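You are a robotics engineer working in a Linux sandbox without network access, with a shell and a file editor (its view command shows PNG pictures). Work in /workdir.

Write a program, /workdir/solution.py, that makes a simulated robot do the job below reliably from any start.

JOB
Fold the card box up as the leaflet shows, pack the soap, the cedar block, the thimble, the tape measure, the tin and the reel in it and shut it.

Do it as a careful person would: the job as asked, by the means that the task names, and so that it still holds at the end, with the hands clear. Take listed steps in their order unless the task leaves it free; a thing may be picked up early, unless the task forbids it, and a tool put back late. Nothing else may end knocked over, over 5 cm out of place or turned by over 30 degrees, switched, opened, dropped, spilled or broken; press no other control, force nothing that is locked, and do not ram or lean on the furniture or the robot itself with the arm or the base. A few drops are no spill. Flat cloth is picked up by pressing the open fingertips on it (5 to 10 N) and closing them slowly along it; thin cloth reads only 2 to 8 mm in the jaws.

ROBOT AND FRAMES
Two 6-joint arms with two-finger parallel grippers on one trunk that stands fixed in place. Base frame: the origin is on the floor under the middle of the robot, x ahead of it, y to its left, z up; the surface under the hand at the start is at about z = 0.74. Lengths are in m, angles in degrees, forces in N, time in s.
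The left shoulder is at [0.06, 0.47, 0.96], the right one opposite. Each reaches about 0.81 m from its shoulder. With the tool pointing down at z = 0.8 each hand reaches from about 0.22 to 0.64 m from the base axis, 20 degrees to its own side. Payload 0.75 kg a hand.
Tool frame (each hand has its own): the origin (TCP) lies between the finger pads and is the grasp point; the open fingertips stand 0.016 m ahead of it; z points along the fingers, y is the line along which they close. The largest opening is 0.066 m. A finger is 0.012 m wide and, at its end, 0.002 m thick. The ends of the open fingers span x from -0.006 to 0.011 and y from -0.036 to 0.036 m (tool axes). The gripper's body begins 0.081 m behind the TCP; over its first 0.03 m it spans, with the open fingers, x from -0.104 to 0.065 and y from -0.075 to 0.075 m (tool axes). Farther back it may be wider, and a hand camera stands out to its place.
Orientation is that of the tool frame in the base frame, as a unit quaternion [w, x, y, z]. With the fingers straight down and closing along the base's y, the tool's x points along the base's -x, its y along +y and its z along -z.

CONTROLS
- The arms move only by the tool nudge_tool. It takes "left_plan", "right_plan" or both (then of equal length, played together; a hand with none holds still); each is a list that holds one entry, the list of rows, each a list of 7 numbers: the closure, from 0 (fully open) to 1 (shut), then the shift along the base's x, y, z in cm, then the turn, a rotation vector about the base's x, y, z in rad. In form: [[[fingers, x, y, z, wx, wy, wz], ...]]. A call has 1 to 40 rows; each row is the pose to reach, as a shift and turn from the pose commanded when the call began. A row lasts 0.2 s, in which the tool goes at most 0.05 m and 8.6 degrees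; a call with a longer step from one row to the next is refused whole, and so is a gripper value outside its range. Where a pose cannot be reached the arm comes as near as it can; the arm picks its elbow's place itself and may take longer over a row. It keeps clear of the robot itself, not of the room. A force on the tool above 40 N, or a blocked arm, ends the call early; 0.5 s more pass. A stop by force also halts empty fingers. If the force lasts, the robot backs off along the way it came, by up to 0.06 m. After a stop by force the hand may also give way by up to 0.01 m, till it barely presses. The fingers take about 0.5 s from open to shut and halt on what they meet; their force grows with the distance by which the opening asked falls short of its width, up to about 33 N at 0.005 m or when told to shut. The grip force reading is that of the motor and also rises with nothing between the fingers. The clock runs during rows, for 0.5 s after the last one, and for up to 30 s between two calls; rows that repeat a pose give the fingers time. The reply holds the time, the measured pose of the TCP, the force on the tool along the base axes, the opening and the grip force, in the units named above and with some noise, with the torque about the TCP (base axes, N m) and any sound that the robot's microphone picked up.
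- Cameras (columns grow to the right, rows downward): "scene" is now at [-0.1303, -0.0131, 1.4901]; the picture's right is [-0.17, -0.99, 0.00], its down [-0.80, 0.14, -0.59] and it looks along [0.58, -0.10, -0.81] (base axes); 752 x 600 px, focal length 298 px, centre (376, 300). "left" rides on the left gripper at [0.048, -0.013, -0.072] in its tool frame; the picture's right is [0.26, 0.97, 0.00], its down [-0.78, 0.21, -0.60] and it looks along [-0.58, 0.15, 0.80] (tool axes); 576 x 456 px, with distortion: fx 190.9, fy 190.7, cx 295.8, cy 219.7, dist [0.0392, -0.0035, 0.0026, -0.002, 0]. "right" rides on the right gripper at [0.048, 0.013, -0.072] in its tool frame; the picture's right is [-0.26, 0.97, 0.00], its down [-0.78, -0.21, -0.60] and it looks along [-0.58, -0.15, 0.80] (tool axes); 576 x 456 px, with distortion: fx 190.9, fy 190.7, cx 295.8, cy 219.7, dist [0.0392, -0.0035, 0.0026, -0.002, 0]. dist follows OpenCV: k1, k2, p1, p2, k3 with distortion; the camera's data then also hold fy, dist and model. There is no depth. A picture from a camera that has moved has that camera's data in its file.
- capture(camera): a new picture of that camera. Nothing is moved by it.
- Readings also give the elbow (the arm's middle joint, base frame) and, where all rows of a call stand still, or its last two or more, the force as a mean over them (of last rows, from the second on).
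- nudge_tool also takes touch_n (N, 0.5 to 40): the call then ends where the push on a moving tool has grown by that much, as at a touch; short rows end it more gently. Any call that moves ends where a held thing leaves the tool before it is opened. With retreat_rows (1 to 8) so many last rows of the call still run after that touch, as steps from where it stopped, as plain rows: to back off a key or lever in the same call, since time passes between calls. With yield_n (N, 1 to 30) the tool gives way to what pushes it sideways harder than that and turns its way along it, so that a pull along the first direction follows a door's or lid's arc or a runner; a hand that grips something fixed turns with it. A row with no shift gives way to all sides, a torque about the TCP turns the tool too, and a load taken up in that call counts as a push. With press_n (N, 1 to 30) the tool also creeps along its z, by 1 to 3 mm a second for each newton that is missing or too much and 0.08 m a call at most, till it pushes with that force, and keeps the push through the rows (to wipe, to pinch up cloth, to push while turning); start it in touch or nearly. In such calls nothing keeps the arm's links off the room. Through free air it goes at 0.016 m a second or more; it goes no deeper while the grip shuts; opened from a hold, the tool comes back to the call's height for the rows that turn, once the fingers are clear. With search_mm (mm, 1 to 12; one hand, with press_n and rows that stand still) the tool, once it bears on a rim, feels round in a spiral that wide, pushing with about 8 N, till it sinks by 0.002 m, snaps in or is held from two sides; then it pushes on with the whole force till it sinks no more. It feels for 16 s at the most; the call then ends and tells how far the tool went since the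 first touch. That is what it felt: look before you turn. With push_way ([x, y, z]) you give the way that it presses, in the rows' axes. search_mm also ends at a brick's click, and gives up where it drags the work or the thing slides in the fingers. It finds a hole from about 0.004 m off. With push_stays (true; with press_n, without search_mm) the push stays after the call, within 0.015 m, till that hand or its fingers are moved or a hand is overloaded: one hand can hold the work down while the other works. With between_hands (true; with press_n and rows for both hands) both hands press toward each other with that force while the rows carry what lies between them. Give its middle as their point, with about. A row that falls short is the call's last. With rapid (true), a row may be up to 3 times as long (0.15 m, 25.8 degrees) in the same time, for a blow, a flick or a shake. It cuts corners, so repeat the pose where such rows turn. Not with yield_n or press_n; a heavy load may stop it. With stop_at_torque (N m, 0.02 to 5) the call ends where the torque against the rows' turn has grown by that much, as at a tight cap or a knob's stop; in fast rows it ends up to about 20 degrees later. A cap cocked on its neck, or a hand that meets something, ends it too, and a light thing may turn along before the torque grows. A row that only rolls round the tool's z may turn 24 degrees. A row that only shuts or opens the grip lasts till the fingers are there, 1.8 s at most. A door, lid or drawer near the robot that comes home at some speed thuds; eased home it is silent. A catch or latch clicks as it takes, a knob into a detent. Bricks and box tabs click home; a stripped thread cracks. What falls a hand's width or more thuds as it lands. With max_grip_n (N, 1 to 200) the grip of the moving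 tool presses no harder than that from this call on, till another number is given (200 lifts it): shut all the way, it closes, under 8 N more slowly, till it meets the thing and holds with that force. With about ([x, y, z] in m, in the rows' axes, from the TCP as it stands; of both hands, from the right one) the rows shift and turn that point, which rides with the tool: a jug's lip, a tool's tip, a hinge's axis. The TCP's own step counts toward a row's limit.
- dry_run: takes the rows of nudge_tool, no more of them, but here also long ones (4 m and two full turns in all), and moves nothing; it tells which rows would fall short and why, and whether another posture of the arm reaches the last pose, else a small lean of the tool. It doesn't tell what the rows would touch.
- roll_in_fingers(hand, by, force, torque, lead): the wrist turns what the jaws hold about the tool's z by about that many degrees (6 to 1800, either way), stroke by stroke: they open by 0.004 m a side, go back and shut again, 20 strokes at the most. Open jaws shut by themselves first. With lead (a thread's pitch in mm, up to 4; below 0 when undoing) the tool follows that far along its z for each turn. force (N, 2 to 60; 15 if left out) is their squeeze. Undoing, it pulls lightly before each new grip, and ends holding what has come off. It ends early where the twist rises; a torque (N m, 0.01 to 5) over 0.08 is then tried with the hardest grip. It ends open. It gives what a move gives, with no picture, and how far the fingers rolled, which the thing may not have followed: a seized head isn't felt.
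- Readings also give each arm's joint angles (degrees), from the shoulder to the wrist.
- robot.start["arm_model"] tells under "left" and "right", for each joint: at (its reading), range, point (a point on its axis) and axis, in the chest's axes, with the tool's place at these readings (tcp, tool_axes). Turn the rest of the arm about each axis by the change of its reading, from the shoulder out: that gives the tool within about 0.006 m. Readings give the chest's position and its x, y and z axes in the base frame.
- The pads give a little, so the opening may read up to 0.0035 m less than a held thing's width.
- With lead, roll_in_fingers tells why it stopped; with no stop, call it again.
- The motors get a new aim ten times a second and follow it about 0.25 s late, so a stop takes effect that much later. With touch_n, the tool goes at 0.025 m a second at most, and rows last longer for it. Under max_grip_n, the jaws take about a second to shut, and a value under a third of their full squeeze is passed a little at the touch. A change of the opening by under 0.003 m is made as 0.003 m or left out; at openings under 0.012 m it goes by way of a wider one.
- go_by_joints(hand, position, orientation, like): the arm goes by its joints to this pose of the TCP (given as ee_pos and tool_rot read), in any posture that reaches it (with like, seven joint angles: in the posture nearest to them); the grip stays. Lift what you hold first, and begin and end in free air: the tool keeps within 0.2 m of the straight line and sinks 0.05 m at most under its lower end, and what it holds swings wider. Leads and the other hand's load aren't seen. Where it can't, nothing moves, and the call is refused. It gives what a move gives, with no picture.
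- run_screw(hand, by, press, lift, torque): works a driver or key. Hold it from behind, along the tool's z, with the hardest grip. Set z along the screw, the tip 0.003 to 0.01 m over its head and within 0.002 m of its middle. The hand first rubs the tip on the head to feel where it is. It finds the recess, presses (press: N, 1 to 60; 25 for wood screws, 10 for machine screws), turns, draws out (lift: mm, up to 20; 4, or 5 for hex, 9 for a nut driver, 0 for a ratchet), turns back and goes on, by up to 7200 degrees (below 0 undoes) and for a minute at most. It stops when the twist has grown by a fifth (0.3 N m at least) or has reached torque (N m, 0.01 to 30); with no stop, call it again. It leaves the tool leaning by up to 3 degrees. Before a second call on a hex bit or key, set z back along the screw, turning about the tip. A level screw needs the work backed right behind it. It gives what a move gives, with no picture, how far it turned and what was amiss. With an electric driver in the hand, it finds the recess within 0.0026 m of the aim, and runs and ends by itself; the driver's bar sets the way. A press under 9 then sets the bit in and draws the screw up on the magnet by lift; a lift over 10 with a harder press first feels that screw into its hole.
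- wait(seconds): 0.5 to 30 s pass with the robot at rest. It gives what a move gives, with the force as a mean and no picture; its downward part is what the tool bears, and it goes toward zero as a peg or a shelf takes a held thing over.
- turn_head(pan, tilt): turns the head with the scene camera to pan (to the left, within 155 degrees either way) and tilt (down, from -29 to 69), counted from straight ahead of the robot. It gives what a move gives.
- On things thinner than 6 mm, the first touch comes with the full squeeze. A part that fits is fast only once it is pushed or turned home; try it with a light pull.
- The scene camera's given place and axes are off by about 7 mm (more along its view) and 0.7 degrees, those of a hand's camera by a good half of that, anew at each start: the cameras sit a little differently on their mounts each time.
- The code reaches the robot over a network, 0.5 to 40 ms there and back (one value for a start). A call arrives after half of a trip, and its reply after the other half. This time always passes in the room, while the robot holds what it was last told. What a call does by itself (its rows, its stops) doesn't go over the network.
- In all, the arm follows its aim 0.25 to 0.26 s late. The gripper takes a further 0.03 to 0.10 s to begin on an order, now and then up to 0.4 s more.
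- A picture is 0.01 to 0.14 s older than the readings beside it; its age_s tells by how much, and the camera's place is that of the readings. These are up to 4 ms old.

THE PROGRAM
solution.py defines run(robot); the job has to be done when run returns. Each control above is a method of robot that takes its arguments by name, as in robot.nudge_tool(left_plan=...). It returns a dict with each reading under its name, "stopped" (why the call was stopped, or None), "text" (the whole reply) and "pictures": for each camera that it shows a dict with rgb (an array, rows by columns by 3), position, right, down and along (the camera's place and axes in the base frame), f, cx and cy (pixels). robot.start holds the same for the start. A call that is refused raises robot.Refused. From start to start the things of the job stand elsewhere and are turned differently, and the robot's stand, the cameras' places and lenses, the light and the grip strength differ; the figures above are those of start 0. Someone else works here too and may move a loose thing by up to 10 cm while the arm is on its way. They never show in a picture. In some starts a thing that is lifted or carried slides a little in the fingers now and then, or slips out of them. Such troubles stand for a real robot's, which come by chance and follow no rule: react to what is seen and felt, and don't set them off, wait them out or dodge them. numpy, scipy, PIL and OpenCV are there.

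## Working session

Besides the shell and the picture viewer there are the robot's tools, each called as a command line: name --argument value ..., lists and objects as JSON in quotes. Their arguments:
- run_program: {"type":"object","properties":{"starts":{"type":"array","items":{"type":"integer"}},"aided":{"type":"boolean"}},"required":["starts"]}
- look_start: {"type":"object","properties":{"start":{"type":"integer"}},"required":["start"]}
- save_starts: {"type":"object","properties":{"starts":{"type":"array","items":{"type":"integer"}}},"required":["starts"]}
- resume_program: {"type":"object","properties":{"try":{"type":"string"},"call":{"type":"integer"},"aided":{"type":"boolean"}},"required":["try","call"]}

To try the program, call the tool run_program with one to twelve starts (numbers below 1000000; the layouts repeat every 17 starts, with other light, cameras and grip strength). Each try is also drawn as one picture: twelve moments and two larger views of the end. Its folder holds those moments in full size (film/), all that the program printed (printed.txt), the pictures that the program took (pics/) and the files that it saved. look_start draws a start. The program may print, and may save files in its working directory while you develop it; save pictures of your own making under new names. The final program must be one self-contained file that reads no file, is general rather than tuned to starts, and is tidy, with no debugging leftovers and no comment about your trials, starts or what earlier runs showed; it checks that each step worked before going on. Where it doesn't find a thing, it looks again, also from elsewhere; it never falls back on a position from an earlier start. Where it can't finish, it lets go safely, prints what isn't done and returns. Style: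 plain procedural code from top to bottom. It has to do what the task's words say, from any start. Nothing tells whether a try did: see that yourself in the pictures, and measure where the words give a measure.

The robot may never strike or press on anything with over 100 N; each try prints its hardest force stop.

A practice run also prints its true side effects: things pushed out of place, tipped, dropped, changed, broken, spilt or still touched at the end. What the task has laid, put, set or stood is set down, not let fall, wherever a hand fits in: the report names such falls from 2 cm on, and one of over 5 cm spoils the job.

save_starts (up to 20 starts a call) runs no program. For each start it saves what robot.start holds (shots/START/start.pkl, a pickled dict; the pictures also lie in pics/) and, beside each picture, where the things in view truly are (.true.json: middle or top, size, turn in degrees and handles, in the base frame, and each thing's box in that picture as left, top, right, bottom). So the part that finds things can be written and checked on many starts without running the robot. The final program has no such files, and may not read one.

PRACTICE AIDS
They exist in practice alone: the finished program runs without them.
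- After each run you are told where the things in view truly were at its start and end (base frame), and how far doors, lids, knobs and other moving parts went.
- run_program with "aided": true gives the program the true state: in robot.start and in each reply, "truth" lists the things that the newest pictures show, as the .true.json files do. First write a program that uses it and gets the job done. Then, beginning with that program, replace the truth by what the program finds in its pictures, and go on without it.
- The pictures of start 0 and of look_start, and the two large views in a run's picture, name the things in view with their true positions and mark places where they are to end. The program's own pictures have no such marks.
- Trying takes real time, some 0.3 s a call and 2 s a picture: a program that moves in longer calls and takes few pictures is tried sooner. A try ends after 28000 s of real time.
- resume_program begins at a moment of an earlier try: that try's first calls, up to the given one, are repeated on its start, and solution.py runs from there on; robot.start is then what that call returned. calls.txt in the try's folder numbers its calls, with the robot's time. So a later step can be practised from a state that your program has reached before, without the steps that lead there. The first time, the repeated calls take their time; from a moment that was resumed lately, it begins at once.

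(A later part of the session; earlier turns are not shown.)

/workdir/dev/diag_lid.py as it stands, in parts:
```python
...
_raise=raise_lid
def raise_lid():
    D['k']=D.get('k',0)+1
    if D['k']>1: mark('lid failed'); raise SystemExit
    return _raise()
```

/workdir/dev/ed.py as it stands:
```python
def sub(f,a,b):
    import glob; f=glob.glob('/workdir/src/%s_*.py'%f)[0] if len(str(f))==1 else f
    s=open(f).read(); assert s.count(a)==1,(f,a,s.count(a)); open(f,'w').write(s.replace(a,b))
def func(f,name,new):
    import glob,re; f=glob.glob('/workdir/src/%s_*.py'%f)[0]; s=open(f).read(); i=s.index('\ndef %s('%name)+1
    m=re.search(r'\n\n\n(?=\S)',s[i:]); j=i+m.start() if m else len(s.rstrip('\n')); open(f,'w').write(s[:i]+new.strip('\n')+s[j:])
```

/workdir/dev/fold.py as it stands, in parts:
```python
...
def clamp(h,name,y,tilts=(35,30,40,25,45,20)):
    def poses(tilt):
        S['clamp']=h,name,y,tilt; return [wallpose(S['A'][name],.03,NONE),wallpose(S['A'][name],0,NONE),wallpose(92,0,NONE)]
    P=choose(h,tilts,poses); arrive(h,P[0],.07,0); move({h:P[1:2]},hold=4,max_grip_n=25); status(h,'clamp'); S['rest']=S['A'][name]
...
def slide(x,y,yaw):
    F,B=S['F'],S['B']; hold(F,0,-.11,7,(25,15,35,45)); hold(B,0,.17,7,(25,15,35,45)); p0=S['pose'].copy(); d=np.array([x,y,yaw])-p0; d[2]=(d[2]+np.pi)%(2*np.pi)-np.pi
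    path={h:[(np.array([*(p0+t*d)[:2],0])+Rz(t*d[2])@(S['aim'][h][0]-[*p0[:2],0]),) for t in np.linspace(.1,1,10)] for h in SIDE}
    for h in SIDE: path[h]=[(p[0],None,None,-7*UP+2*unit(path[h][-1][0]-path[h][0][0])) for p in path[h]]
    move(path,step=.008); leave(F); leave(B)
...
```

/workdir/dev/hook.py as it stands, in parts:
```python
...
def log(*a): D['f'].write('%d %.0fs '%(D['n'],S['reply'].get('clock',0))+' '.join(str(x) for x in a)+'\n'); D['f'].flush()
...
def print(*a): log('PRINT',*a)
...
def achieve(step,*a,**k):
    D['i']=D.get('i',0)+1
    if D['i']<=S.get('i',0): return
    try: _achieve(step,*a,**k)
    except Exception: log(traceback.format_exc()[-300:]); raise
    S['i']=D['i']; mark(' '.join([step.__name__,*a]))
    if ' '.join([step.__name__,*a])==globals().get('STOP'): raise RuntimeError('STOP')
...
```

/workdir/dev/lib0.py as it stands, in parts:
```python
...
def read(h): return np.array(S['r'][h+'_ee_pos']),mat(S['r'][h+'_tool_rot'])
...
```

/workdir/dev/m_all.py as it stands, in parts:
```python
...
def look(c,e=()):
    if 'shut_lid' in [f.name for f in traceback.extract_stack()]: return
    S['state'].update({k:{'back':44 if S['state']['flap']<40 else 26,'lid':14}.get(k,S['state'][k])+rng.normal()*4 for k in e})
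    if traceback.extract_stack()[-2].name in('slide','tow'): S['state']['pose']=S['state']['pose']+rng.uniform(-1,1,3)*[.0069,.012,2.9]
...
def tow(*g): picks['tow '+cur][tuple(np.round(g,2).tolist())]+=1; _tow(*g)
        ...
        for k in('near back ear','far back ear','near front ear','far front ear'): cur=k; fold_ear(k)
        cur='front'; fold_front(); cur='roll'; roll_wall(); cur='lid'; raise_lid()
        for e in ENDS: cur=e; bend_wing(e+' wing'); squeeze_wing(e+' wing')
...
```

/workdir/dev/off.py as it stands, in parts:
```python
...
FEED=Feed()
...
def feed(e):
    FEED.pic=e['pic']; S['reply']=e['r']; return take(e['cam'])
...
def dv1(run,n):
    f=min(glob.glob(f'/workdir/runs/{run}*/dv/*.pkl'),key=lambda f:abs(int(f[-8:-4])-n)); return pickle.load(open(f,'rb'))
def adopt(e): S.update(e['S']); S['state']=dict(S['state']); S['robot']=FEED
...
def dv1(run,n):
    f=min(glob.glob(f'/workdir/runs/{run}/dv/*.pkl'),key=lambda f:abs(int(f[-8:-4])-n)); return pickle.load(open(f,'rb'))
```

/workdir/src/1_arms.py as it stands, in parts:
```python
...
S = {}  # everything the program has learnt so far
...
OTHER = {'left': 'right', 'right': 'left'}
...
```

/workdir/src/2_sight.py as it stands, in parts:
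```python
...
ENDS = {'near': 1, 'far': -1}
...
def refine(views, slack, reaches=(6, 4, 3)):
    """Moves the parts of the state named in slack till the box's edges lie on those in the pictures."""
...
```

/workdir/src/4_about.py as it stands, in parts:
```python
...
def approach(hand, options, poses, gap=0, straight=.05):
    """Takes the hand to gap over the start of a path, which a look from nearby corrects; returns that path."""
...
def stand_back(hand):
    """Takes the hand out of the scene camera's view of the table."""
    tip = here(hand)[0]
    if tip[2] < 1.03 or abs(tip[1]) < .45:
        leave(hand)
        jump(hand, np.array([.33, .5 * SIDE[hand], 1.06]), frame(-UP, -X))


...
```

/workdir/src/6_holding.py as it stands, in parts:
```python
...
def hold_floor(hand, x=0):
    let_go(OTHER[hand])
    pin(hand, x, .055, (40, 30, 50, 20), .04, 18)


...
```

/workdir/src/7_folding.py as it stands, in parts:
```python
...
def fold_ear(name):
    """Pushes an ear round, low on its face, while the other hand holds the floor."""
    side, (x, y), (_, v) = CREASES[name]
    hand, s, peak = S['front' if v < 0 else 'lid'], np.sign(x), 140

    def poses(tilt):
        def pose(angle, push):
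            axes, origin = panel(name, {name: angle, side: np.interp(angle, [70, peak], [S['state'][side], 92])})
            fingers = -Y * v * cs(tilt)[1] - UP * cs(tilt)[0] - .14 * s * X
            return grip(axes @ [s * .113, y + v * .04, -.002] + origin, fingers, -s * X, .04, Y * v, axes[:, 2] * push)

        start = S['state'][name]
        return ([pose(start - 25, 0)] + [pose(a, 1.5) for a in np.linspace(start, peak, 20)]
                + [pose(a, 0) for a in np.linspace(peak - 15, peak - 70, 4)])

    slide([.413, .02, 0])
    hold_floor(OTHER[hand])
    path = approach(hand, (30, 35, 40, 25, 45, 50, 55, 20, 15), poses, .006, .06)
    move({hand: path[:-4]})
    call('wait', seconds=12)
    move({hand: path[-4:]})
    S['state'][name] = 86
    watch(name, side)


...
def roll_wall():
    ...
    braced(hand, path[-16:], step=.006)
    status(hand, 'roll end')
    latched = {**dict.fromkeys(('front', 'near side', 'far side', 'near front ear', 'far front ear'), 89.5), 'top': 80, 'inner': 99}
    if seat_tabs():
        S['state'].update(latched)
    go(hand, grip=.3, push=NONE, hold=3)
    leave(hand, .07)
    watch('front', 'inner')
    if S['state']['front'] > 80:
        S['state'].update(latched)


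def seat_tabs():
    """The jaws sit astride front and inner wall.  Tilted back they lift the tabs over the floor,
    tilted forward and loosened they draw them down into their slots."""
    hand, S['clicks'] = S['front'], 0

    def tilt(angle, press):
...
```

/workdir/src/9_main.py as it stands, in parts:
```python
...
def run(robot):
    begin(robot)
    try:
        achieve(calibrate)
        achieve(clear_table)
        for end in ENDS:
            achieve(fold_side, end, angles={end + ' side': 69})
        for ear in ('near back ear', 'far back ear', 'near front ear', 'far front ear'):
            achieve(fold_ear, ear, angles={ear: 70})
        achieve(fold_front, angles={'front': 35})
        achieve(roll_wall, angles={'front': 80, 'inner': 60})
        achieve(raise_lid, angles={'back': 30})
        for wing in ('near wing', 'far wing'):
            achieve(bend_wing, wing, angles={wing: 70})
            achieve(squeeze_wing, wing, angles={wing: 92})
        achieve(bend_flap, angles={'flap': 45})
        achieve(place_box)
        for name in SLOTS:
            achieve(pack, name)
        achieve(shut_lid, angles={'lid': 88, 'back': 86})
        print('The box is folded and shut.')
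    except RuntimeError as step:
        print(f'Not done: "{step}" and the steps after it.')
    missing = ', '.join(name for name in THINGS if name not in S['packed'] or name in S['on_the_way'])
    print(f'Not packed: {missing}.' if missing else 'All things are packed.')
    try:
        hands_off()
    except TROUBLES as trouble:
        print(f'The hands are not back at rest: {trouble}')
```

run_program --starts '[263,261,262,259,265,267,270,266]' --aided true

```text
start 263: the program ran to its end; ended at 701 s after 471 calls; force stops 0; side effects: none; picture: runs/122_start263/film.png
truly, at the start (base frame, m): card box middle [0.485, 0.01, 0.741], turned 166.0 degrees; soap middle [0.415, 0.371, 0.75], turned 84.0 degrees; card box inside top [0.485, 0.008, 0.743], turned 166.0 degrees; cedar block middle [0.584, -0.458, 0.749], turned -83.0 degrees; thimble middle [0.526, -0.419, 0.751], turned 63.0 degrees; tape measure middle [0.623, -0.27, 0.748], turned 33.0 degrees; tin middle [0.345, 0.281, 0.749], turned 76.0 degrees; reel middle [0.516, 0.268, 0.752], turned 68.0 degrees; card box right lid wing middle [0.328, -0.167, 0.741], turned to 0.0 degrees (shut 90.0, open 0.0); card box lid middle [0.436, -0.19, 0.741], turned to 0.0 degrees (shut 90.0, open 0.0); card box right front ear middle [0.394, 0.143, 0.741], turned to -0.0 degrees (shut 90.0, open 0.0); card box lid flap middle [0.413, -0.284, 0.741], turned to 0.0 degrees (shut 90.0, open 0.0); card box right side middle [0.368, 0.039, 0.741], turned to 0.0 degrees (shut 90.0, open 0.0); card box right back ear middle [0.343, -0.063, 0.741], turned to 0.0 degrees (shut 90.0, open 0.0); card box back wall middle [0.46, -0.093, 0.741], turned to -0.0 degrees (shut 90.0,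 open 0.0); card box left lid wing middle [0.542, -0.22, 0.741], turned to 0.0 degrees (shut 90.0, open 0.0)
truly, at the end (base frame, m): card box middle [0.407, 0.095, 0.741], turned -179.0 degrees; soap middle [0.415, 0.371, 0.75], turned 84.0 degrees; card box inside top [0.407, 0.093, 0.743], turned -179.0 degrees; cedar block middle [0.584, -0.458, 0.749], turned -83.0 degrees; thimble middle [0.526, -0.419, 0.751], turned 63.0 degrees; tape measure middle [0.451, -0.396, 0.748], turned 34.0 degrees; tin middle [0.329, 0.406, 0.749], turned 76.0 degrees; reel middle [0.521, 0.405, 0.752], turned 68.0 degrees; card box lid flap middle [0.41, -0.118, 0.918], turned to 1.4 degrees (shut 90.0, open 0.0); card box wall top middle [0.405, 0.173, 0.79], turned to 81.9 degrees (shut 90.0, open 0.0)
truly, parts that move: card box right lid wing turns from 90 (shut) to 0 (open) degrees: 0 at the start, 0 to 0.2 on the way, 0.2 at the end; card box lid turns from 90 (shut) to 0 (open) degrees: 0 at the start, -0.4 to 28.1 on the way, 12.3 at the end; card box right front ear turns from 90 (shut) to 0 (open) degrees: -0 at the start, -0 to 144.8 on the way, 89.6 at the end; card box lid flap turns from 90 (shut) to 0 (open) degrees: 0 at the start, 0 to 2.3 on the way, 1.4 at the end; card box right side turns from 90 (shut) to 0 (open) degrees: 0 at the start, 0 to 131.8 on the way, 90.1 at the end; card box right back ear turns from 90 (shut) to 0 (open) degrees: 0 at the start, 0 to 141.5 on the way, 86.5 at the end; card box back wall turns from 90 (shut) to 0 (open) degrees: -0 at the start, -1.3 to 44.3 on the way, 43.7 at the end; card box left lid wing turns from 90 (shut) to 0 (open) degrees: 0 at the start, 0 to 0.1 on the way, 0.1 at the end

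start 261: the program ran to its end; ended at 710 s after 462 calls; force stops 0; side effects: none; picture: runs/122_start261/film.png
truly, at the start (base frame, m): card box middle [0.452, -0.073, 0.741], turned 12.0 degrees; soap middle [0.428, 0.318, 0.75], turned 37.0 degrees; card box inside top [0.452, -0.071, 0.743], turned 12.0 degrees; cedar block middle [0.617, -0.493, 0.749], turned -94.0 degrees; thimble middle [0.487, -0.321, 0.751], turned 158.0 degrees; tape measure middle [0.703, -0.363, 0.748], turned 53.0 degrees; tin middle [0.392, 0.415, 0.749], turned 146.0 degrees; reel middle [0.343, 0.308, 0.752], turned -77.0 degrees; card box left lid wing middle [0.301, 0.109, 0.741], turned to 0.0 degrees (shut 90.0, open 0.0); card box lid middle [0.41, 0.129, 0.741], turned to 0.0 degrees (shut 90.0, open 0.0); card box left back ear middle [0.313, 0.005, 0.741], turned to 0.0 degrees (shut 90.0, open 0.0); card box back wall middle [0.431, 0.03, 0.741], turned to -0.0 degrees (shut 90.0, open 0.0); card box lid flap middle [0.391, 0.223, 0.741], turned to 0.0 degrees (shut 90.0, open 0.0); card box left front ear middle [0.356, -0.203, 0.741], turned to -0.0 degrees (shut 90.0, open 0.0); card box right lid wing middle [0.518, 0.154, 0.741], turned to 0.0 degrees (shut 90.0, open 0.0); card box left side middle [0.334, -0.098, 0.741], turned to 0.0 degrees (shut 90.0, open 0.0)
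truly, at the end (base frame, m): card box middle [0.418, -0.084, 0.741], turned -2.0 degrees; soap middle [0.483, 0.403, 0.75], turned 0.0 degrees; card box inside top [0.418, -0.082, 0.743], turned -2.0 degrees; cedar block middle [0.617, -0.493, 0.749], turned -94.0 degrees; thimble middle [0.478, -0.399, 0.751], turned 158.0 degrees; tape measure middle [0.703, -0.363, 0.748], turned 53.0 degrees; tin middle [0.392, 0.415, 0.749], turned 146.0 degrees; reel middle [0.344, 0.483, 0.752], turned -78.0 degrees; card box lid flap middle [0.424, 0.125, 0.921], turned to 1.5 degrees (shut 90.0, open 0.0); card box wall top middle [0.416, -0.162, 0.79], turned to 79.9 degrees (shut 90.0, open 0.0)
truly, parts that move: card box left lid wing turns from 90 (shut) to 0 (open) degrees: 0 at the start, 0 to 0.3 on the way, 0.3 at the end; card box lid turns from 90 (shut) to 0 (open) degrees: 0 at the start, -1 to 29.6 on the way, 13.3 at the end; card box left back ear turns from 90 (shut) to 0 (open) degrees: 0 at the start, 0 to 142.5 on the way, 86.4 at the end; card box back wall turns from 90 (shut) to 0 (open) degrees: -0 at the start, -0.7 to 44.4 on the way, 44.1 at the end; card box lid flap turns from 90 (shut) to 0 (open) degrees: 0 at the start, 0 to 2.3 on the way, 1.5 at the end; card box left front ear turns from 90 (shut) to 0 (open) degrees: -0 at the start, -0 to 144.6 on the way, 89.6 at the end; card box right lid wing turns from 90 (shut) to 0 (open) degrees: 0 at the start, 0 to 0.1 on the way, 0.1 at the end; card box left side turns from 90 (shut) to 0 (open) degrees: 0 at the start, 0 to 131.8 on the way, 89.9 at the end

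start 262: the program ran to its end; ended at 724 s after 467 calls; force stops 0; side effects: none; picture: runs/122_start262/film.png
truly, at the start (base frame, m): card box middle [0.451, 0.01, 0.741], turned -174.0 degrees; soap middle [0.57, 0.316, 0.75], turned -145.0 degrees; card box inside top [0.451, 0.009, 0.743], turned -174.0 degrees; cedar block middle [0.404, -0.362, 0.749], turned -159.0 degrees; thimble middle [0.612, -0.432, 0.751], turned -69.0 degrees; tape measure middle [0.283, -0.286, 0.748], turned -47.0 degrees; tin middle [0.456, 0.268, 0.749], turned 136.0 degrees; reel middle [0.378, 0.354, 0.752], turned -112.0 degrees; card box right lid wing middle [0.364, -0.21, 0.741], turned to 0.0 degrees (shut 90.0, open 0.0); card box right back ear middle [0.343, -0.107, 0.741], turned to 0.0 degrees (shut 90.0, open 0.0); card box lid middle [0.474, -0.195, 0.741], turned to 0.0 degrees (shut 90.0, open 0.0); card box lid flap middle [0.484, -0.29, 0.741], turned to 0.0 degrees (shut 90.0, open 0.0); card box back wall middle [0.463, -0.095, 0.741], turned to -0.0 degrees (shut 90.0, open 0.0); card box right front ear middle [0.32, 0.104, 0.741], turned to -0.0 degrees (shut 90.0, open 0.0); card box right side middle [0.331, -0.003, 0.741], turned to 0.0 degrees (shut 90.0, open 0.0); card box left lid wing middle [0.584, -0.186, 0.741], turned to 0.0 degrees (shut 90.0, open 0.0)
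truly, at the end (base frame, m): card box middle [0.413, 0.09, 0.741], turned -178.0 degrees; soap middle [0.485, 0.4, 0.75], turned 180.0 degrees; card box inside top [0.413, 0.088, 0.743], turned -178.0 degrees; cedar block middle [0.41, -0.404, 0.749], turned 180.0 degrees; thimble middle [0.612, -0.432, 0.751], turned -69.0 degrees; tape measure middle [0.289, -0.404, 0.748], turned -46.0 degrees; tin middle [0.574, 0.399, 0.749], turned 135.0 degrees; reel middle [0.379, 0.399, 0.752], turned -113.0 degrees; card box lid flap middle [0.42, -0.119, 0.92], turned to 1.4 degrees (shut 90.0, open 0.0); card box wall top middle [0.41, 0.168, 0.79], turned to 80.5 degrees (shut 90.0, open 0.0)
truly, parts that move: card box right lid wing turns from 90 (shut) to 0 (open) degrees: 0 at the start, 0 to 0.3 on the way, 0.3 at the end; card box right back ear turns from 90 (shut) to 0 (open) degrees: 0 at the start, -0.7 to 135.4 on the way, 85.9 at the end; card box lid turns from 90 (shut) to 0 (open) degrees: 0 at the start, -0.4 to 30.6 on the way, 13.5 at the end; card box lid flap turns from 90 (shut) to 0 (open) degrees: 0 at the start, 0 to 2.5 on the way, 1.4 at the end; card box back wall turns from 90 (shut) to 0 (open) degrees: -0 at the start, -1.3 to 44.1 on the way, 43.9 at the end; card box right front ear turns from 90 (shut) to 0 (open) degrees: -0 at the start, -0.7 to 148.1 on the way, 89.6 at the end; card box right side turns from 90 (shut) to 0 (open) degrees: 0 at the start, 0 to 134.5 on the way, 89.5 at the end; card box left lid wing turns from 90 (shut) to 0 (open) degrees: 0 at the start, 0 to 0.1 on the way, 0 at the end

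start 259: the program ran to its end; ended at 798 s after 540 calls; force stops 0; side effects: care box right side is still touched; picture: runs/122_start259/film.png
truly, at the start (base frame, m): card box middle [0.477, 0.011, 0.741], turned 175.0 degrees; soap middle [0.321, 0.267, 0.75], turned -178.0 degrees; card box inside top [0.477, 0.01, 0.743], turned 175.0 degrees; cedar block middle [0.607, -0.363, 0.749], turned 130.0 degrees; thimble middle [0.281, -0.293, 0.751], turned -144.0 degrees; tape measure middle [0.32, -0.374, 0.748], turned -85.0 degrees; tin middle [0.627, 0.255, 0.749], turned -8.0 degrees; reel middle [0.524, 0.27, 0.752], turned 6.0 degrees; card box right lid wing middle [0.35, -0.188, 0.741], turned to 0.0 degrees (shut 90.0, open 0.0); card box right back ear middle [0.349, -0.084, 0.741], turned to 0.0 degrees (shut 90.0, open 0.0); card box right side middle [0.357, 0.021, 0.741], turned to 0.0 degrees (shut 90.0, open 0.0); card box right front ear middle [0.366, 0.128, 0.741], turned to -0.0 degrees (shut 90.0, open 0.0); card box lid middle [0.461, -0.194, 0.741], turned to 0.0 degrees (shut 90.0, open 0.0); card box back wall middle [0.469, -0.094, 0.741], turned to -0.0 degrees (shut 90.0, open 0.0); card box lid flap middle [0.453, -0.29, 0.741], turned to 0.0 degrees (shut 90.0, open 0.0); card box front wall middle [0.486, 0.117, 0.741], turned to -0.0 degrees (shut 90.0, open 0.0)
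truly, at the end (base frame, m): card box middle [0.407, 0.087, 0.741], turned -178.0 degrees; soap middle [0.315, 0.401, 0.75], turned -180.0 degrees; card box inside top [0.407, 0.085, 0.743], turned -178.0 degrees; cedar block middle [0.437, -0.397, 0.749], turned -180.0 degrees; thimble middle [0.285, -0.449, 0.751], turned -146.0 degrees; tape measure middle [0.32, -0.374, 0.748], turned -85.0 degrees; tin middle [0.612, 0.401, 0.749], turned -8.0 degrees; reel middle [0.525, 0.401, 0.752], turned 7.0 degrees; card box right side middle [0.311, 0.084, 0.766], turned to 89.7 degrees (shut 90.0, open 0.0); card box inner wall middle [0.405, 0.162, 0.767], turned to 99.5 degrees (shut 90.0, open 0.0); card box wall top middle [0.405, 0.166, 0.79], turned to 79.5 degrees (shut 90.0, open 0.0); card box front wall middle [0.405, 0.169, 0.766], turned to 89.5 degrees (shut 90.0, open 0.0); card box right back ear middle [0.34, 0.001, 0.766], turned to 77.6 degrees (shut 90.0, open 0.0); card box back wall middle [0.41, -0.019, 0.742], turned to 0.0 degrees (shut 90.0, open 0.0); card box left side middle [0.504, 0.09, 0.766], turned to 88.8 degrees (shut 90.0, open 0.0); card box left back ear middle [0.48, 0.009, 0.766], turned to 86.4 degrees (shut 90.0, open 0.0)
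truly, parts that move: card box right lid wing turns from 90 (shut) to 0 (open) degrees: 0 at the start, 0 to 1 on the way, 1 at the end; card box right back ear turns from 90 (shut) to 0 (open) degrees: 0 at the start, 0 to 131.1 on the way, 77.6 at the end; card box right side turns from 90 (shut) to 0 (open) degrees: 0 at the start, 0 to 132.5 on the way, 89.7 at the end; card box right front ear turns from 90 (shut) to 0 (open) degrees: -0 at the start, -0 to 148.1 on the way, 89.6 at the end; card box lid turns from 90 (shut) to 0 (open) degrees: 0 at the start, -0.6 to 88.3 on the way, 88.3 at the end; card box back wall turns from 90 (shut) to 0 (open) degrees: -0 at the start, -0.4 to 1 on the way, 0 at the end; card box lid flap turns from 90 (shut) to 0 (open) degrees: 0 at the start, 0 to 2.5 on the way, 1.3 at the end; card box front wall turns from 90 (shut) to 0 (open) degrees: -0 at the start, -0 to 91.5 on the way, 89.5 at the end

start 265: the program ran to its end; ended at 667 s after 433 calls; force stops 0; side effects: none; picture: runs/122_start265/film.png
truly, at the start (base frame, m): card box middle [0.377, 0.029, 0.741], turned -161.0 degrees; soap middle [0.286, 0.288, 0.75], turned -114.0 degrees; card box inside top [0.378, 0.028, 0.743], turned -161.0 degrees; cedar block middle [0.33, -0.474, 0.749], turned -122.0 degrees; thimble middle [0.622, -0.394, 0.751], turned -58.0 degrees; tape measure middle [0.553, -0.45, 0.748], turned 109.0 degrees; tin middle [0.426, 0.294, 0.749], turned -119.0 degrees; reel middle [0.64, 0.367, 0.752], turned 127.0 degrees; card box right lid wing middle [0.343, -0.205, 0.741], turned to 0.0 degrees (shut 90.0, open 0.0); card box lid middle [0.446, -0.165, 0.741], turned to 0.0 degrees (shut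 90.0, open 0.0); card box right back ear middle [0.299, -0.11, 0.741], turned to 0.0 degrees (shut 90.0, open 0.0); card box lid flap middle [0.478, -0.256, 0.741], turned to 0.0 degrees (shut 90.0, open 0.0); card box back wall middle [0.413, -0.071, 0.741], turned to -0.0 degrees (shut 90.0, open 0.0); card box left lid wing middle [0.551, -0.132, 0.741], turned to 0.0 degrees (shut 90.0, open 0.0); card box right front ear middle [0.228, 0.091, 0.741], turned to -0.0 degrees (shut 90.0, open 0.0); card box front wall middle [0.342, 0.129, 0.741], turned to -0.0 degrees (shut 90.0, open 0.0)
truly, at the end (base frame, m): card box middle [0.41, 0.084, 0.741], turned 179.0 degrees; soap middle [0.291, 0.401, 0.75], turned 179.0 degrees; card box inside top [0.41, 0.082, 0.743], turned 179.0 degrees; cedar block middle [0.33, -0.474, 0.749], turned -122.0 degrees; thimble middle [0.622, -0.394, 0.751], turned -58.0 degrees; tape measure middle [0.553, -0.45, 0.748], turned 109.0 degrees; tin middle [0.427, 0.4, 0.749], turned -118.0 degrees; reel middle [0.64, 0.367, 0.752], turned 127.0 degrees; card box lid flap middle [0.408, -0.13, 0.917], turned to 1.4 degrees (shut 90.0, open 0.0); card box wall top middle [0.411, 0.162, 0.79], turned to 79.2 degrees (shut 90.0, open 0.0)
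truly, parts that move: card box right lid wing turns from 90 (shut) to 0 (open) degrees: 0 at the start, 0 to 0.5 on the way, 0.5 at the end; card box lid turns from 90 (shut) to 0 (open) degrees: 0 at the start, -0.5 to 29.7 on the way, 13.1 at the end; card box right back ear turns from 90 (shut) to 0 (open) degrees: 0 at the start, 0 to 144.6 on the way, 86.2 at the end; card box lid flap turns from 90 (shut) to 0 (open) degrees: 0 at the start, 0 to 2.3 on the way, 1.4 at the end; card box back wall turns from 90 (shut) to 0 (open) degrees: -0 at the start, -0.5 to 42.8 on the way, 42.8 at the end; card box left lid wing turns from 90 (shut) to 0 (open) degrees: 0 at the start, 0 to 0.1 on the way, 0.1 at the end; card box right front ear turns from 90 (shut) to 0 (open) degrees: -0 at the start, -0 to 147.4 on the way, 89.6 at the end; card box front wall turns from 90 (shut) to 0 (open) degrees: -0 at the start, -0 to 91.5 on the way, 89.5 at the end

start 267: the program ran to its end; ended at 724 s after 478 calls; force stops 0; side effects: care box right side is still touched; picture: runs/122_start267/film.png
truly, at the start (base frame, m): card box middle [0.418, 0.077, 0.741], turned 178.0 degrees; soap middle [0.365, 0.345, 0.75], turned -33.0 degrees; card box inside top [0.418, 0.076, 0.743], turned 178.0 degrees; cedar block middle [0.568, -0.324, 0.749], turned -159.0 degrees; thimble middle [0.623, -0.189, 0.751], turned -9.0 degrees; tape measure middle [0.492, -0.322, 0.748], turned -178.0 degrees; tin middle [0.344, 0.424, 0.749], turned -173.0 degrees; reel middle [0.628, 0.406, 0.752], turned 113.0 degrees; card box inner wall middle [0.423, 0.237, 0.741], turned to 0.0 degrees (shut 90.0, open 0.0); card box right lid wing middle [0.302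, -0.129, 0.741], turned to 0.0 degrees (shut 90.0, open 0.0); card box wall top middle [0.422, 0.21, 0.741], turned to -0.0 degrees (shut 90.0, open 0.0); card box lid middle [0.412, -0.129, 0.741], turned to 0.0 degrees (shut 90.0, open 0.0); card box right back ear middle [0.295, -0.024, 0.741], turned to 0.0 degrees (shut 90.0, open 0.0); card box front wall middle [0.421, 0.183, 0.741], turned to -0.0 degrees (shut 90.0, open 0.0); card box back wall middle [0.415, -0.028, 0.741], turned to -0.0 degrees (shut 90.0, open 0.0); card box right front ear middle [0.301, 0.188, 0.741], turned to -0.0 degrees (shut 90.0, open 0.0)
truly, at the end (base frame, m): card box middle [0.409, 0.089, 0.742], turned -179.0 degrees; soap middle [0.417, 0.4, 0.75], turned 179.0 degrees; card box inside top [0.409, 0.087, 0.743], turned -179.0 degrees; cedar block middle [0.567, -0.404, 0.749], turned 0.0 degrees; thimble middle [0.615, -0.483, 0.751], turned -8.0 degrees; tape measure middle [0.477, -0.404, 0.748], turned -178.0 degrees; tin middle [0.344, 0.424, 0.749], turned -173.0 degrees; reel middle [0.628, 0.406, 0.752], turned 113.0 degrees; card box right side middle [0.313, 0.087, 0.766], turned to 90.4 degrees (shut 90.0, open 0.0); card box inner wall middle [0.408, 0.164, 0.767], turned to 99.8 degrees (shut 90.0, open 0.0); card box wall top middle [0.408, 0.168, 0.79], turned to 79.2 degrees (shut 90.0, open 0.0); card box front wall middle [0.408, 0.171, 0.766], turned to 89.5 degrees (shut 90.0, open 0.0); card box right back ear middle [0.341, 0.008, 0.765], turned to 86.0 degrees (shut 90.0, open 0.0); card box back wall middle [0.411, -0.017, 0.742], turned to 1.1 degrees (shut 90.0, open 0.0); card box left side middle [0.506, 0.091, 0.766], turned to 88.6 degrees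 (shut 90.0, open 0.0); card box left back ear middle [0.481, 0.006, 0.766], turned to 76.1 degrees (shut 90.0, open 0.0)
truly, parts that move: card box inner wall turns from 90 (shut) to 0 (open) degrees: 0 at the start, -1 to 106.8 on the way, 99.8 at the end; card box right lid wing turns from 90 (shut) to 0 (open) degrees: 0 at the start, 0 to 0.2 on the way, 0.2 at the end; card box wall top turns from 90 (shut) to 0 (open) degrees: -0 at the start, -0 to 97.2 on the way, 79.2 at the end; card box lid turns from 90 (shut) to 0 (open) degrees: 0 at the start, -0.4 to 84.9 on the way, 84.9 at the end; card box right back ear turns from 90 (shut) to 0 (open) degrees: 0 at the start, 0 to 144.7 on the way, 86 at the end; card box front wall turns from 90 (shut) to 0 (open) degrees: -0 at the start, -0 to 91.4 on the way, 89.5 at the end; card box back wall turns from 90 (shut) to 0 (open) degrees: -0 at the start, -1.3 to 1.1 on the way, 1.1 at the end; card box right front ear turns from 90 (shut) to 0 (open) degrees: -0 at the start, -0 to 145.5 on the way, 89.6 at the end

start 270: the program ran to its end; ended at 707 s after 456 calls; force stops 0; side effects: none; picture: runs/122_start270/film.png
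truly, at the start (base frame, m): card box middle [0.405, -0.031, 0.741], turned 161.0 degrees; soap middle [0.339, 0.282, 0.75], turned -91.0 degrees; card box inside top [0.404, -0.033, 0.743], turned 161.0 degrees; cedar block middle [0.546, -0.341, 0.749], turned -70.0 degrees; thimble middle [0.468, -0.432, 0.751], turned 143.0 degrees; tape measure middle [0.311, -0.449, 0.748], turned 180.0 degrees; tin middle [0.462, 0.408, 0.749], turned -74.0 degrees; reel middle [0.525, 0.25, 0.752], turned -176.0 degrees; card box right front ear middle [0.327, 0.11, 0.741], turned to -0.0 degrees (shut 90.0, open 0.0); card box wall top middle [0.449, 0.094, 0.741], turned to -0.0 degrees (shut 90.0, open 0.0); card box front wall middle [0.44, 0.068, 0.741], turned to -0.0 degrees (shut 90.0, open 0.0); card box right side middle [0.291, 0.009, 0.741], turned to 0.0 degrees (shut 90.0, open 0.0); card box inner wall middle [0.458, 0.119, 0.741], turned to 0.0 degrees (shut 90.0, open 0.0); card box lid middle [0.336, -0.226, 0.741], turned to 0.0 degrees (shut 90.0, open 0.0); card box back wall middle [0.37, -0.131, 0.741], turned to -0.0 degrees (shut 90.0, open 0.0); card box right lid wing middle [0.231, -0.192, 0.741], turned to 0.0 degrees (shut 90.0, open 0.0)
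truly, at the end (base frame, m): card box middle [0.415, 0.084, 0.741], turned -179.0 degrees; soap middle [0.332, 0.399, 0.75], turned 180.0 degrees; card box inside top [0.415, 0.082, 0.743], turned -179.0 degrees; cedar block middle [0.546, -0.403, 0.749], turned -179.0 degrees; thimble middle [0.468, -0.432, 0.751], turned 143.0 degrees; tape measure middle [0.311, -0.449, 0.748], turned 180.0 degrees; tin middle [0.462, 0.408, 0.749], turned -74.0 degrees; reel middle [0.543, 0.401, 0.752], turned -176.0 degrees; card box lid flap middle [0.419, -0.127, 0.919], turned to 1.4 degrees (shut 90.0, open 0.0); card box wall top middle [0.413, 0.162, 0.79], turned to 80.1 degrees (shut 90.0, open 0.0)
truly, parts that move: card box right front ear turns from 90 (shut) to 0 (open) degrees: -0 at the start, -0 to 144.9 on the way, 89.6 at the end; card box wall top turns from 90 (shut) to 0 (open) degrees: -0 at the start, -0 to 98.2 on the way, 80.1 at the end; card box front wall turns from 90 (shut) to 0 (open) degrees: -0 at the start, -0 to 91.4 on the way, 89.5 at the end; card box right side turns from 90 (shut) to 0 (open) degrees: 0 at the start, 0 to 132.8 on the way, 89.9 at the end; card box inner wall turns from 90 (shut) to 0 (open) degrees: 0 at the start, -0.8 to 108.1 on the way, 98.9 at the end; card box lid turns from 90 (shut) to 0 (open) degrees: 0 at the start, -0.7 to 28.6 on the way, 12.6 at the end; card box back wall turns from 90 (shut) to 0 (open) degrees: -0 at the start, -1.4 to 44.3 on the way, 44 at the end; card box right lid wing turns from 90 (shut) to 0 (open) degrees: 0 at the start, 0 to 0.4 on the way, 0.4 at the end

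start 266: the program ran to its end; ended at 714 s after 482 calls; force stops 0; side effects: care box left side is still touched; picture: runs/122_start266/film.png
truly, at the start (base frame, m): card box middle [0.443, -0.026, 0.741], turned -3.0 degrees; soap middle [0.574, 0.424, 0.75], turned 90.0 degrees; card box inside top [0.443, -0.025, 0.743], turned -3.0 degrees; cedar block middle [0.349, -0.341, 0.749], turned 111.0 degrees; thimble middle [0.63, -0.059, 0.751], turned -50.0 degrees; tape measure middle [0.63, -0.293, 0.748], turned -177.0 degrees; tin middle [0.736, 0.34, 0.749], turned 35.0 degrees; reel middle [0.529, 0.333, 0.752], turned -7.0 degrees; card box left lid wing middle [0.345, 0.189, 0.741], turned to 0.0 degrees (shut 90.0, open 0.0); card box left back ear middle [0.329, 0.086, 0.741], turned to 0.0 degrees (shut 90.0, open 0.0); card box left front ear middle [0.316, -0.126, 0.741], turned to -0.0 degrees (shut 90.0, open 0.0); card box lid middle [0.455, 0.18, 0.741], turned to 0.0 degrees (shut 90.0, open 0.0); card box back wall middle [0.449, 0.079, 0.741], turned to -0.0 degrees (shut 90.0, open 0.0); card box left side middle [0.322, -0.019, 0.741], turned to 0.0 degrees (shut 90.0, open 0.0); card box lid flap middle [0.46, 0.276, 0.741], turned to 0.0 degrees (shut 90.0, open 0.0); card box front wall middle [0.436, -0.132, 0.741], turned to -0.0 degrees (shut 90.0, open 0.0)
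truly, at the end (base frame, m): card box middle [0.411, -0.089, 0.741], turned -1.0 degrees; soap middle [0.574, 0.424, 0.75], turned 90.0 degrees; card box inside top [0.411, -0.087, 0.743], turned -1.0 degrees; cedar block middle [0.345, -0.401, 0.749], turned -180.0 degrees; thimble middle [0.618, -0.479, 0.751], turned -16.0 degrees; tape measure middle [0.628, -0.399, 0.748], turned 149.0 degrees; tin middle [0.736, 0.34, 0.749], turned 35.0 degrees; reel middle [0.477, 0.403, 0.752], turned -7.0 degrees; card box left side middle [0.315, -0.088, 0.766], turned to 89.8 degrees (shut 90.0, open 0.0); card box inner wall middle [0.41, -0.164, 0.767], turned to 99.4 degrees (shut 90.0, open 0.0); card box wall top middle [0.41, -0.168, 0.79], turned to 79.6 degrees (shut 90.0, open 0.0); card box front wall middle [0.41, -0.171, 0.766], turned to 89.5 degrees (shut 90.0, open 0.0); card box left back ear middle [0.342, -0.005, 0.766], turned to 77.7 degrees (shut 90.0, open 0.0); card box back wall middle [0.412, 0.017, 0.742], turned to 0.0 degrees (shut 90.0, open 0.0); card box right side middle [0.508, -0.09, 0.766], turned to 88.8 degrees (shut 90.0, open 0.0); card box right back ear middle [0.482, -0.007, 0.766], turned to 79.6 degrees (shut 90.0, open 0.0)
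truly, parts that move: card box left lid wing turns from 90 (shut) to 0 (open) degrees: 0 at the start, 0 to 0.3 on the way, 0.3 at the end; card box left back ear turns from 90 (shut) to 0 (open) degrees: 0 at the start, 0 to 131.2 on the way, 77.7 at the end; card box left front ear turns from 90 (shut) to 0 (open) degrees: -0 at the start, -0 to 145.6 on the way, 89.6 at the end; card box lid turns from 90 (shut) to 0 (open) degrees: 0 at the start, -0.7 to 86.5 on the way, 86.5 at the end; card box back wall turns from 90 (shut) to 0 (open) degrees: -0 at the start, -1.4 to 0.8 on the way, 0 at the end; card box left side turns from 90 (shut) to 0 (open) degrees: 0 at the start, 0 to 130.4 on the way, 89.8 at the end; card box lid flap turns from 90 (shut) to 0 (open) degrees: 0 at the start, 0 to 2.5 on the way, 1.3 at the end; card box front wall turns from 90 (shut) to 0 (open) degrees: -0 at the start, -0 to 91.4 on the way, 89.5 at the end
```

```bash
cd /workdir; for s in 263 261 262 259 265 267 270 266; do echo == $s; f=runs/122_start$s/log.txt; grep PEAKS $f; grep -B1 "MARK fold_ear .* back" $f | grep look | cut -d'|' -f2; sed -n '/MARK roll_wall/,$p' $f | grep -E "start|pose (9|15|21|27|36) |back [0-9-]+[(?]|MARK" | sed 's/tilt . [rl] tip.*//' | cut -c1-120; done
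```

```text
== 263
2 1s PEAKS {'near back ear': 136, 'far back ear': 140}
 nS 70(71) nBE 87(84)
 fS 76(73) fBE 90?
409 620s MARK roll_wall
435 652s    start lid 2 flap 0 nBE 84 nS 90 
441 656s    pose 9 lid 14 flap 2 nBE 84 nS 90 
445 658s    pose 15 lid 14 flap 2 nBE 85 nS 90 
449 660s    pose 21 lid 14 flap 2 nBE 87 nS 90 
453 663s    pose 27 lid 12 flap 2 nBE 88 nS 90 
459 666s    pose 36 lid 28 flap 2 nBE 90 nS 90 
466 688s look r 0.94 0.415 0.092 1.1 err 9 -2 0.1 | back 43(44) lid 14(12)
466 688s MARK raise_lid
== 261
2 1s PEAKS {'near back ear': 133, 'far back ear': 140}
 nS 69(71) nBE 85(85)
 fS 75(73) fBE 86?
401 629s MARK roll_wall
426 661s    start lid 2 flap 0 nBE 85 nS 90 
432 664s    pose 9 lid 14 flap 2 nBE 85 nS 90 
436 667s    pose 15 lid 14 flap 2 nBE 85 nS 90 
440 669s    pose 21 lid 13 flap 2 nBE 87 nS 90 
444 672s    pose 27 lid 12 flap 2 nBE 88 nS 90 
450 676s    pose 36 lid 29 flap 2 nBE 90 nS 90 
457 697s look l 0.98 0.414 0.086 1.1 err -5 3 0.1 | back 45(44) lid 12(13)
457 697s MARK raise_lid
== 262
2 1s PEAKS {'near back ear': 130, 'far back ear': 140}
 nS 75(74) nBE 82(80)
 fS 75(72) fBE 90?
407 645s MARK roll_wall
431 675s    start lid 2 flap 0 nBE 80 nS 90 
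437 678s    pose 9 lid 16 flap 2 nBE 80 nS 90 
441 681s    pose 15 lid 26 flap 2 nBE 81 nS 89 
445 683s    pose 21 lid 31 flap 2 nBE 84 nS 89 
449 685s    pose 27 lid 31 flap 2 nBE 87 nS 89 
455 689s    pose 36 lid 30 flap 2 nBE 90 nS 89 
462 710s look r 0.96 0.414 0.091 1.8 err -0 1 -0.2 | back 43(44) lid 15(14)
462 710s MARK raise_lid
== 259
2 1s PEAKS {'near back ear': 124, 'far back ear': 140}
 nS 74(74) nBE 79(78)
 fS 78(73) fBE 87(87)
486 732s MARK roll_wall
509 762s    start lid 2 flap 0 nBE 77 nS 90 
515 766s    pose 9 lid 19 flap 2 nBE 78 nS 90 
519 768s    pose 15 lid 38 flap 2 nBE 78 nS 90 
523 771s    pose 21 lid 58 flap 2 nBE 79 nS 90 
527 773s    pose 27 lid 78 flap 2 nBE 79 nS 90 
533 777s    pose 36 back 0 nBE 78 nS 90 fS 89 
540 798s look r 0.96 0.412 0.085 1.4 err 5 -2 -0.6 | back 4(0) lid 26?
540 798s MARK lid failed
== 265
2 1s PEAKS {'near back ear': 140, 'far back ear': 132}
 nS 70(70) nBE 88(86)
 fS 77(75) fBE 85?
374 589s MARK roll_wall
397 620s    start lid 2 flap 0 nBE 82 nS 90 
403 624s    pose 9 lid 14 flap 2 nBE 82 nS 90 
407 626s    pose 15 lid 17 flap 2 nBE 84 nS 90 
411 628s    pose 21 lid 17 flap 2 nBE 87 nS 90 
415 630s    pose 27 lid 17 flap 2 nBE 88 nS 90 
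421 634s    pose 36 lid 29 flap 2 nS 90 
428 655s look r 0.92 0.409 0.085 -0.0 err -1 2 1.0 | back 41(43) lid 15?
428 655s MARK raise_lid
== 267
2 1s PEAKS {'near back ear': 140, 'far back ear': 124}
 nS 69(70) nBE 89(86)
 fS 80(77) fBE 78(76)
416 652s MARK roll_wall
447 688s    start lid 2 flap 0 nBE 86 nS 90 
453 692s    pose 9 lid 15 flap 2 nBE 86 nS 90 
457 694s    pose 15 lid 34 flap 2 nBE 86 nS 90 
461 697s    pose 21 lid 55 flap 2 nBE 86 nS 90 
465 699s    pose 27 lid 75 flap 2 nBE 86 nS 90 
471 703s    pose 36 back 1 nBE 86 fBE 76 nS 90 fS 88 
478 724s look r 0.96 0.409 0.088 1.0 err -0 -1 0.0 | back 6(1) lid 26?
478 724s MARK lid failed
== 270
2 1s PEAKS {'near back ear': 135, 'far back ear': 135}
 nS 73(72) nBE 86(84)
 fS 77(75) fBE 89?
395 626s MARK roll_wall
420 659s    start lid 2 flap 0 nBE 84 nS 90 
426 663s    pose 9 lid 14 flap 2 nBE 84 nS 90 
430 665s    pose 15 lid 14 flap 2 nBE 85 nS 90 
434 668s    pose 21 lid 14 flap 2 nBE 87 nS 90 
438 670s    pose 27 lid 12 flap 2 nBE 88 nS 90 
444 674s    pose 36 lid 28 flap 2 nBE 90 nS 90 
451 695s look r 0.91 0.414 0.086 0.6 err -2 2 -0.4 | back 43(44) lid 15(13)
451 695s MARK raise_lid
== 266
2 1s PEAKS {'near back ear': 127, 'far back ear': 127}
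 nS 74(75) nBE 79(78)
 fS 79(76) fBE 82(80)
420 644s MARK roll_wall
451 680s    start lid 2 flap 0 nBE 78 nS 90 
457 684s    pose 9 lid 18 flap 2 nBE 78 nS 90 
461 686s    pose 15 lid 36 flap 2 nBE 78 nS 90 
465 688s    pose 21 lid 57 flap 2 nBE 79 nS 90 
469 690s    pose 27 lid 76 flap 2 nBE 79 nS 90 
475 694s    pose 36 back 0 nBE 78 nS 90 fS 89 
482 714s look l 0.97 0.408 0.092 0.8 err -3 3 -0.2 | back 2(0) lid 29?
482 714s MARK lid failed
```

```bash
cd /workdir
grep -A19 "^def take" src/2_sight.py src/3_table.py -h | head -24
cat > dev/t.py <<'E'
exec(open('/workdir/dev/off.py').read())
from PIL import Image
import copy
def meas(e,rgb=None):
    e=copy.deepcopy(e); adopt(e)
    if rgb is not None: e['pic']['rgb']=rgb
    v=feed(e); S['state'].update({'near back ear':84,'far back ear':84})
    for _ in range(2): refine([v],{'pose':[.005,.005,2],'near back ear':8,'far back ear':8},(4,3,2))
    return '%.1f %.1f'%(S['state']['near back ear'],S['state']['far back ear'])
def before(run):
    n=int([l for l in open(f'/workdir/runs/{run}/log.txt') if 'chose raise_lid' in l][0].split()[0])
    return [e for e in (dv1(run,k) for k in (n-2,n+3)) if e['cam']=='scene']
for run,t in(('121_start263',85),('122_start263',84),('121_start246',84),('122_start265',82),('122_start262',80),('122_start259',77),('122_start267','86/76')):
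    print(run,'true near',t,[meas(e) for e in before(run)])
e=before('121_start263')[0]
print('failed try',[meas(e,np.array(Image.open(f'/workdir/runs/120_start263/pics/{k}_scene.png').convert('RGB'))) for k in(469,474)])
E
python3 dev/t.py; grep -hE "nBE|MARK" runs/122_start265/log.txt | sed -E 's/ [0-9.]+ [0-9.-]+ [0-9.-]+ [0-9.-]+ err[^|]*//' | cut -c1-90 | head -24
```

```text
def take(name):
    """A picture in three channels: log brightness, warmth (table 0, card 1), greyness (table 0, grey 1)."""
    picture = call('capture', camera=name)['pictures'][name]
    red, green, blue = cv2.split(np.log(cv2.GaussianBlur(picture['rgb'].astype(np.float32), (0, 0), .8) + 4))
    tints = np.dstack([red - green, blue - green])
    if name not in S['tint']:
        S['tint'][name] = table_tint(tints[green > 4])
    mix = np.column_stack([CARD_TINT / (CARD_TINT @ CARD_TINT), [2.4, 4.7]])
    image = np.dstack([(red + green) / 2, (tints - S['tint'][name]) @ mix]).astype(np.float32)
    axes = Rotation.from_matrix(np.column_stack([picture[k] for k in ('right', 'down', 'along')])).as_matrix()
    view = {'name': name, 'image': image, 'place': np.array(picture['position']), 'axes': axes,
            'focal': np.array([picture['f'], picture.get('fy', picture['f'])]),
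            'centre': np.array([picture['cx'], picture['cy']]) - .5, 'dist': picture.get('dist', np.zeros(5))}
    if name in SIDE:
        tcp, tool = reading(name)
        place = S['mounts'].setdefault(name, tool.T @ (view['place'] - tcp))
        view.update(joints=joints(name), place=place, axes=tool.T @ axes)
    return view


121_start263 true near 85 ['85.2 87.7', '85.2 87.4']
122_start263 true near 84 ['83.2 86.8', '83.8 87.3']
121_start246 true near 84 ['84.2 84.1', '84.7 84.5']
122_start265 true near 82 ['83.3 85.3', '83.4 85.0']
122_start262 true near 80 ['79.3 86.7', '79.0 86.5']
122_start259 true near 77 ['76.9 85.1', '77.3 86.5']
122_start267 true near 86/76 ['86.6 79.4', '90.3 79.7']
failed try ['79.7 87.7', '79.6 87.3']
30 32s MARK calibrate
59 76s MARK clear_table
139 199s MARK fold_side near
219 323s MARK fold_side far
262 382s look r| nS 70(70) nBE 88(86)
262 382s MARK fold_ear near back ear
277 413s MARK fold_ear far back ear
301 454s MARK fold_ear near front ear
315 484s MARK fold_ear far front ear
331 504s look l| nBE 88(82)
347 540s look l| front 50(51) inner 10(1) nBE 88(82)
347 540s MARK fold_front
352 544s look l| inner 10(1) nBE 88(82)
374 589s look l| front 90(90) inner 109(100) nBE 88(82)
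374 589s MARK roll_wall
382 603s look l| nBE 88(82)
387 609s look l| nBE 88(82)
392 614s look r| nBE 88(82)
397 620s    start lid 2 flap 0 nBE 82 nS 90 tilt 0 r tip [ -0.4 281.   23.8] err [-0.4 -0.
399 621s    pose 3 lid 6 flap 0 nBE 82 nS 90 tilt 0 r tip [ -0.2 274.3  55.3] err [-0.2  1
401 622s    pose 6 lid 11 flap 2 nBE 82 nS 90 tilt 0 r tip [ -0.5 260.7  85.4] err [-0.5  
403 624s    pose 9 lid 14 flap 2 nBE 82 nS 90 tilt 0 r tip [ -0.8 242.8 113. ] err [-0.8  
405 625s    pose 12 lid 15 flap 2 nBE 83 nS 90 tilt 0 r tip [ -1.  224.3 137.8] err [-1.  
407 626s    pose 15 lid 17 flap 2 nBE 84 nS 90 tilt 0 r tip [ -0.8 203.7 161.8] err [-0.8 
```

```bash
cd /workdir && python3 - <<'E'
exec(open('dev/ed.py').read())
sub(7,'''"""Pushes an ear round, low on its face, while the other hand holds the floor."""''','''"""Pushes an ear round, low on its face, while the other hand holds the floor or, once the front stands, a wall."""''')
sub(7,"np.sign(x), 140\n","np.sign(x), 140 if v < 0 else 146\n")
sub(7,'''    slide([.413, .02, 0])
    hold_floor(OTHER[hand])
    path = approach(hand, (30, 35, 40, 25, 45, 50, 55, 20, 15), poses, .006, .06)
''','''    if S['state']['front'] > 80:
        tow(.413, .04, 0)
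        tilts = 50, 55, 45
    else:
        slide([.413, .02, 0])
        hold_floor(OTHER[hand])
        tilts = 30, 35, 40, 25, 45, 50, 55, 20, 15
    path = approach(hand, tilts, poses, .006, .06)
''')
sub(8,'''def raise_lid():
''','''def check_ear(name):
    """Folds a back ear once more if it has come open, since it would jam the rising back wall."""
    clamp(S['front'])
    stand_back(S['lid'])
    look([], [name])
    if S['state'][name] < 83 and S['troubles'] < 2:
        fold_ear(name)
    return True


def raise_lid():
''')
sub(9,'''        achieve(raise_lid, angles''','''        for end in ENDS:
            achieve(check_ear, end + ' back ear')
        achieve(raise_lid, angles''')
E
cat > dev/t.py <<'E'
exec(open('/workdir/dev/off.py').read())
import copy
def meas(e):
    e=copy.deepcopy(e); adopt(e); FEED.pic=e['pic']; S['reply']=e['r']; o=[]
    for n in('near back ear','far back ear'):
        S['state'][n]=91; look([],[n]); o.append('%.1f'%S['state'][n])
    return ' '.join(o)
for run,t in(('121_start263',85),('122_start263',84),('121_start246',84),('121_start261',87),('122_start261',85),('122_start270',84),('122_start265',82),('122_start262',80),('122_start259','77/86'),('122_start267','86/76'),('122_start266','78/80')):
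    L=open(f'/workdir/runs/{run}/log.txt').read().split('MARK roll_wall')[1].split('\n')
    ns=[int(l.split()[0])-1 for l in L if ' look ' in l][:2]
    print(run,'true',t,[meas(dv1(run,n)) for n in ns])
E
python3 dev/t.py
sed "s/cur='lid'; raise_lid()/cur='nBE again'; S['state']['front']=89.5; S['state']['near back ear']=78; fold_ear('near back ear'); cur='fBE again'; S['state']['far back ear']=78; fold_ear('far back ear'); cur='lid'; raise_lid(); print(st,'ok',end='; '); continue/" dev/m_all.py > dev/m_ear.py
for k in 1 2 3; do python3 dev/m_ear.py $k > /tmp/m$k.txt & done; wait; grep -hE "ok|ear|Error|^[0-9]" /tmp/m[123].txt | cut -c1-220
```

```text
121_start263 true 85 ['90.2 91.3', '87.4 90.0']
122_start263 true 84 ['89.3 90.4', '84.9 89.8']
121_start246 true 84 ['90.7 90.4', '87.3 89.2']
121_start261 true 87 ['90.5 91.1', '85.1 89.9']
122_start261 true 85 ['90.7 90.8', '90.8 89.7']
122_start270 true 84 ['91.2 90.5', '89.4 88.8']
122_start265 true 82 ['90.0 88.0', '88.0 88.0']
122_start262 true 80 ['89.9 90.7', '86.1 88.6']
122_start259 true 77/86 ['90.5 90.4', '82.3 89.1']
122_start267 true 86/76 ['90.0 86.2', '89.9 87.4']
122_start266 true 78/80 ['86.2 85.5', '85.9 88.1']
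0 ok; 1 ok; 2 ok; 3 ok; 4 ok; 5 ok; 6 ok; 7 ok; 8 ok; 9 ok; 10 ok; 11 ok; 12 ok; 13 ok; 14 ok; 15 ok; 16 ok; pin near {25: 34, 40: 17}
straddle near {6: 17, 15: 17}
sweep near {0: 17}
pin near back ear {25: 34, 40: 17}
fold_ear near back ear {30: 10, 35: 7}
fold_ear far back ear {30: 17}
pin near front ear {40: 17}
fold_ear near front ear {30: 17}
fold_ear far front ear {30: 17}
fold_ear nBE again {50: 17}
fold_ear fBE again {50: 17}
0 ok; 1 ok; 2 ok; 3 ok; 4 ok; 5 ok; 6 ok; 7 ok; 8 ok; 9 ok; 10 ok; 11 ok; 12 ok; 13 ok; 14 ok; 15 ok; 16 ok; pin near {25: 34, 40: 17}
straddle near {6: 17, 15: 17}
sweep near {0: 16, 10: 1}
pin near back ear {25: 34, 40: 17}
fold_ear near back ear {30: 15, 35: 2}
fold_ear far back ear {30: 17}
pin near front ear {40: 17}
fold_ear near front ear {30: 17}
fold_ear far front ear {30: 17}
fold_ear nBE again {50: 17}
fold_ear fBE again {50: 17}
0 ok; 1 ok; 2 ok; 3 ok; 4 ok; 5 ok; 6 ok; 7 ok; 8 ok; 9 ok; 10 ok; 11 ok; 12 ok; 13 ok; 14 ok; 15 ok; 16 ok; pin near {25: 34, 40: 17}
straddle near {6: 17, 15: 17}
sweep near {0: 17}
pin near back ear {25: 34, 40: 17}
fold_ear near back ear {35: 5, 30: 12}
fold_ear far back ear {30: 17}
pin near front ear {40: 17}
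fold_ear near front ear {30: 17}
fold_ear far front ear {30: 17}
fold_ear nBE again {50: 17}
fold_ear fBE again {50: 17}
```

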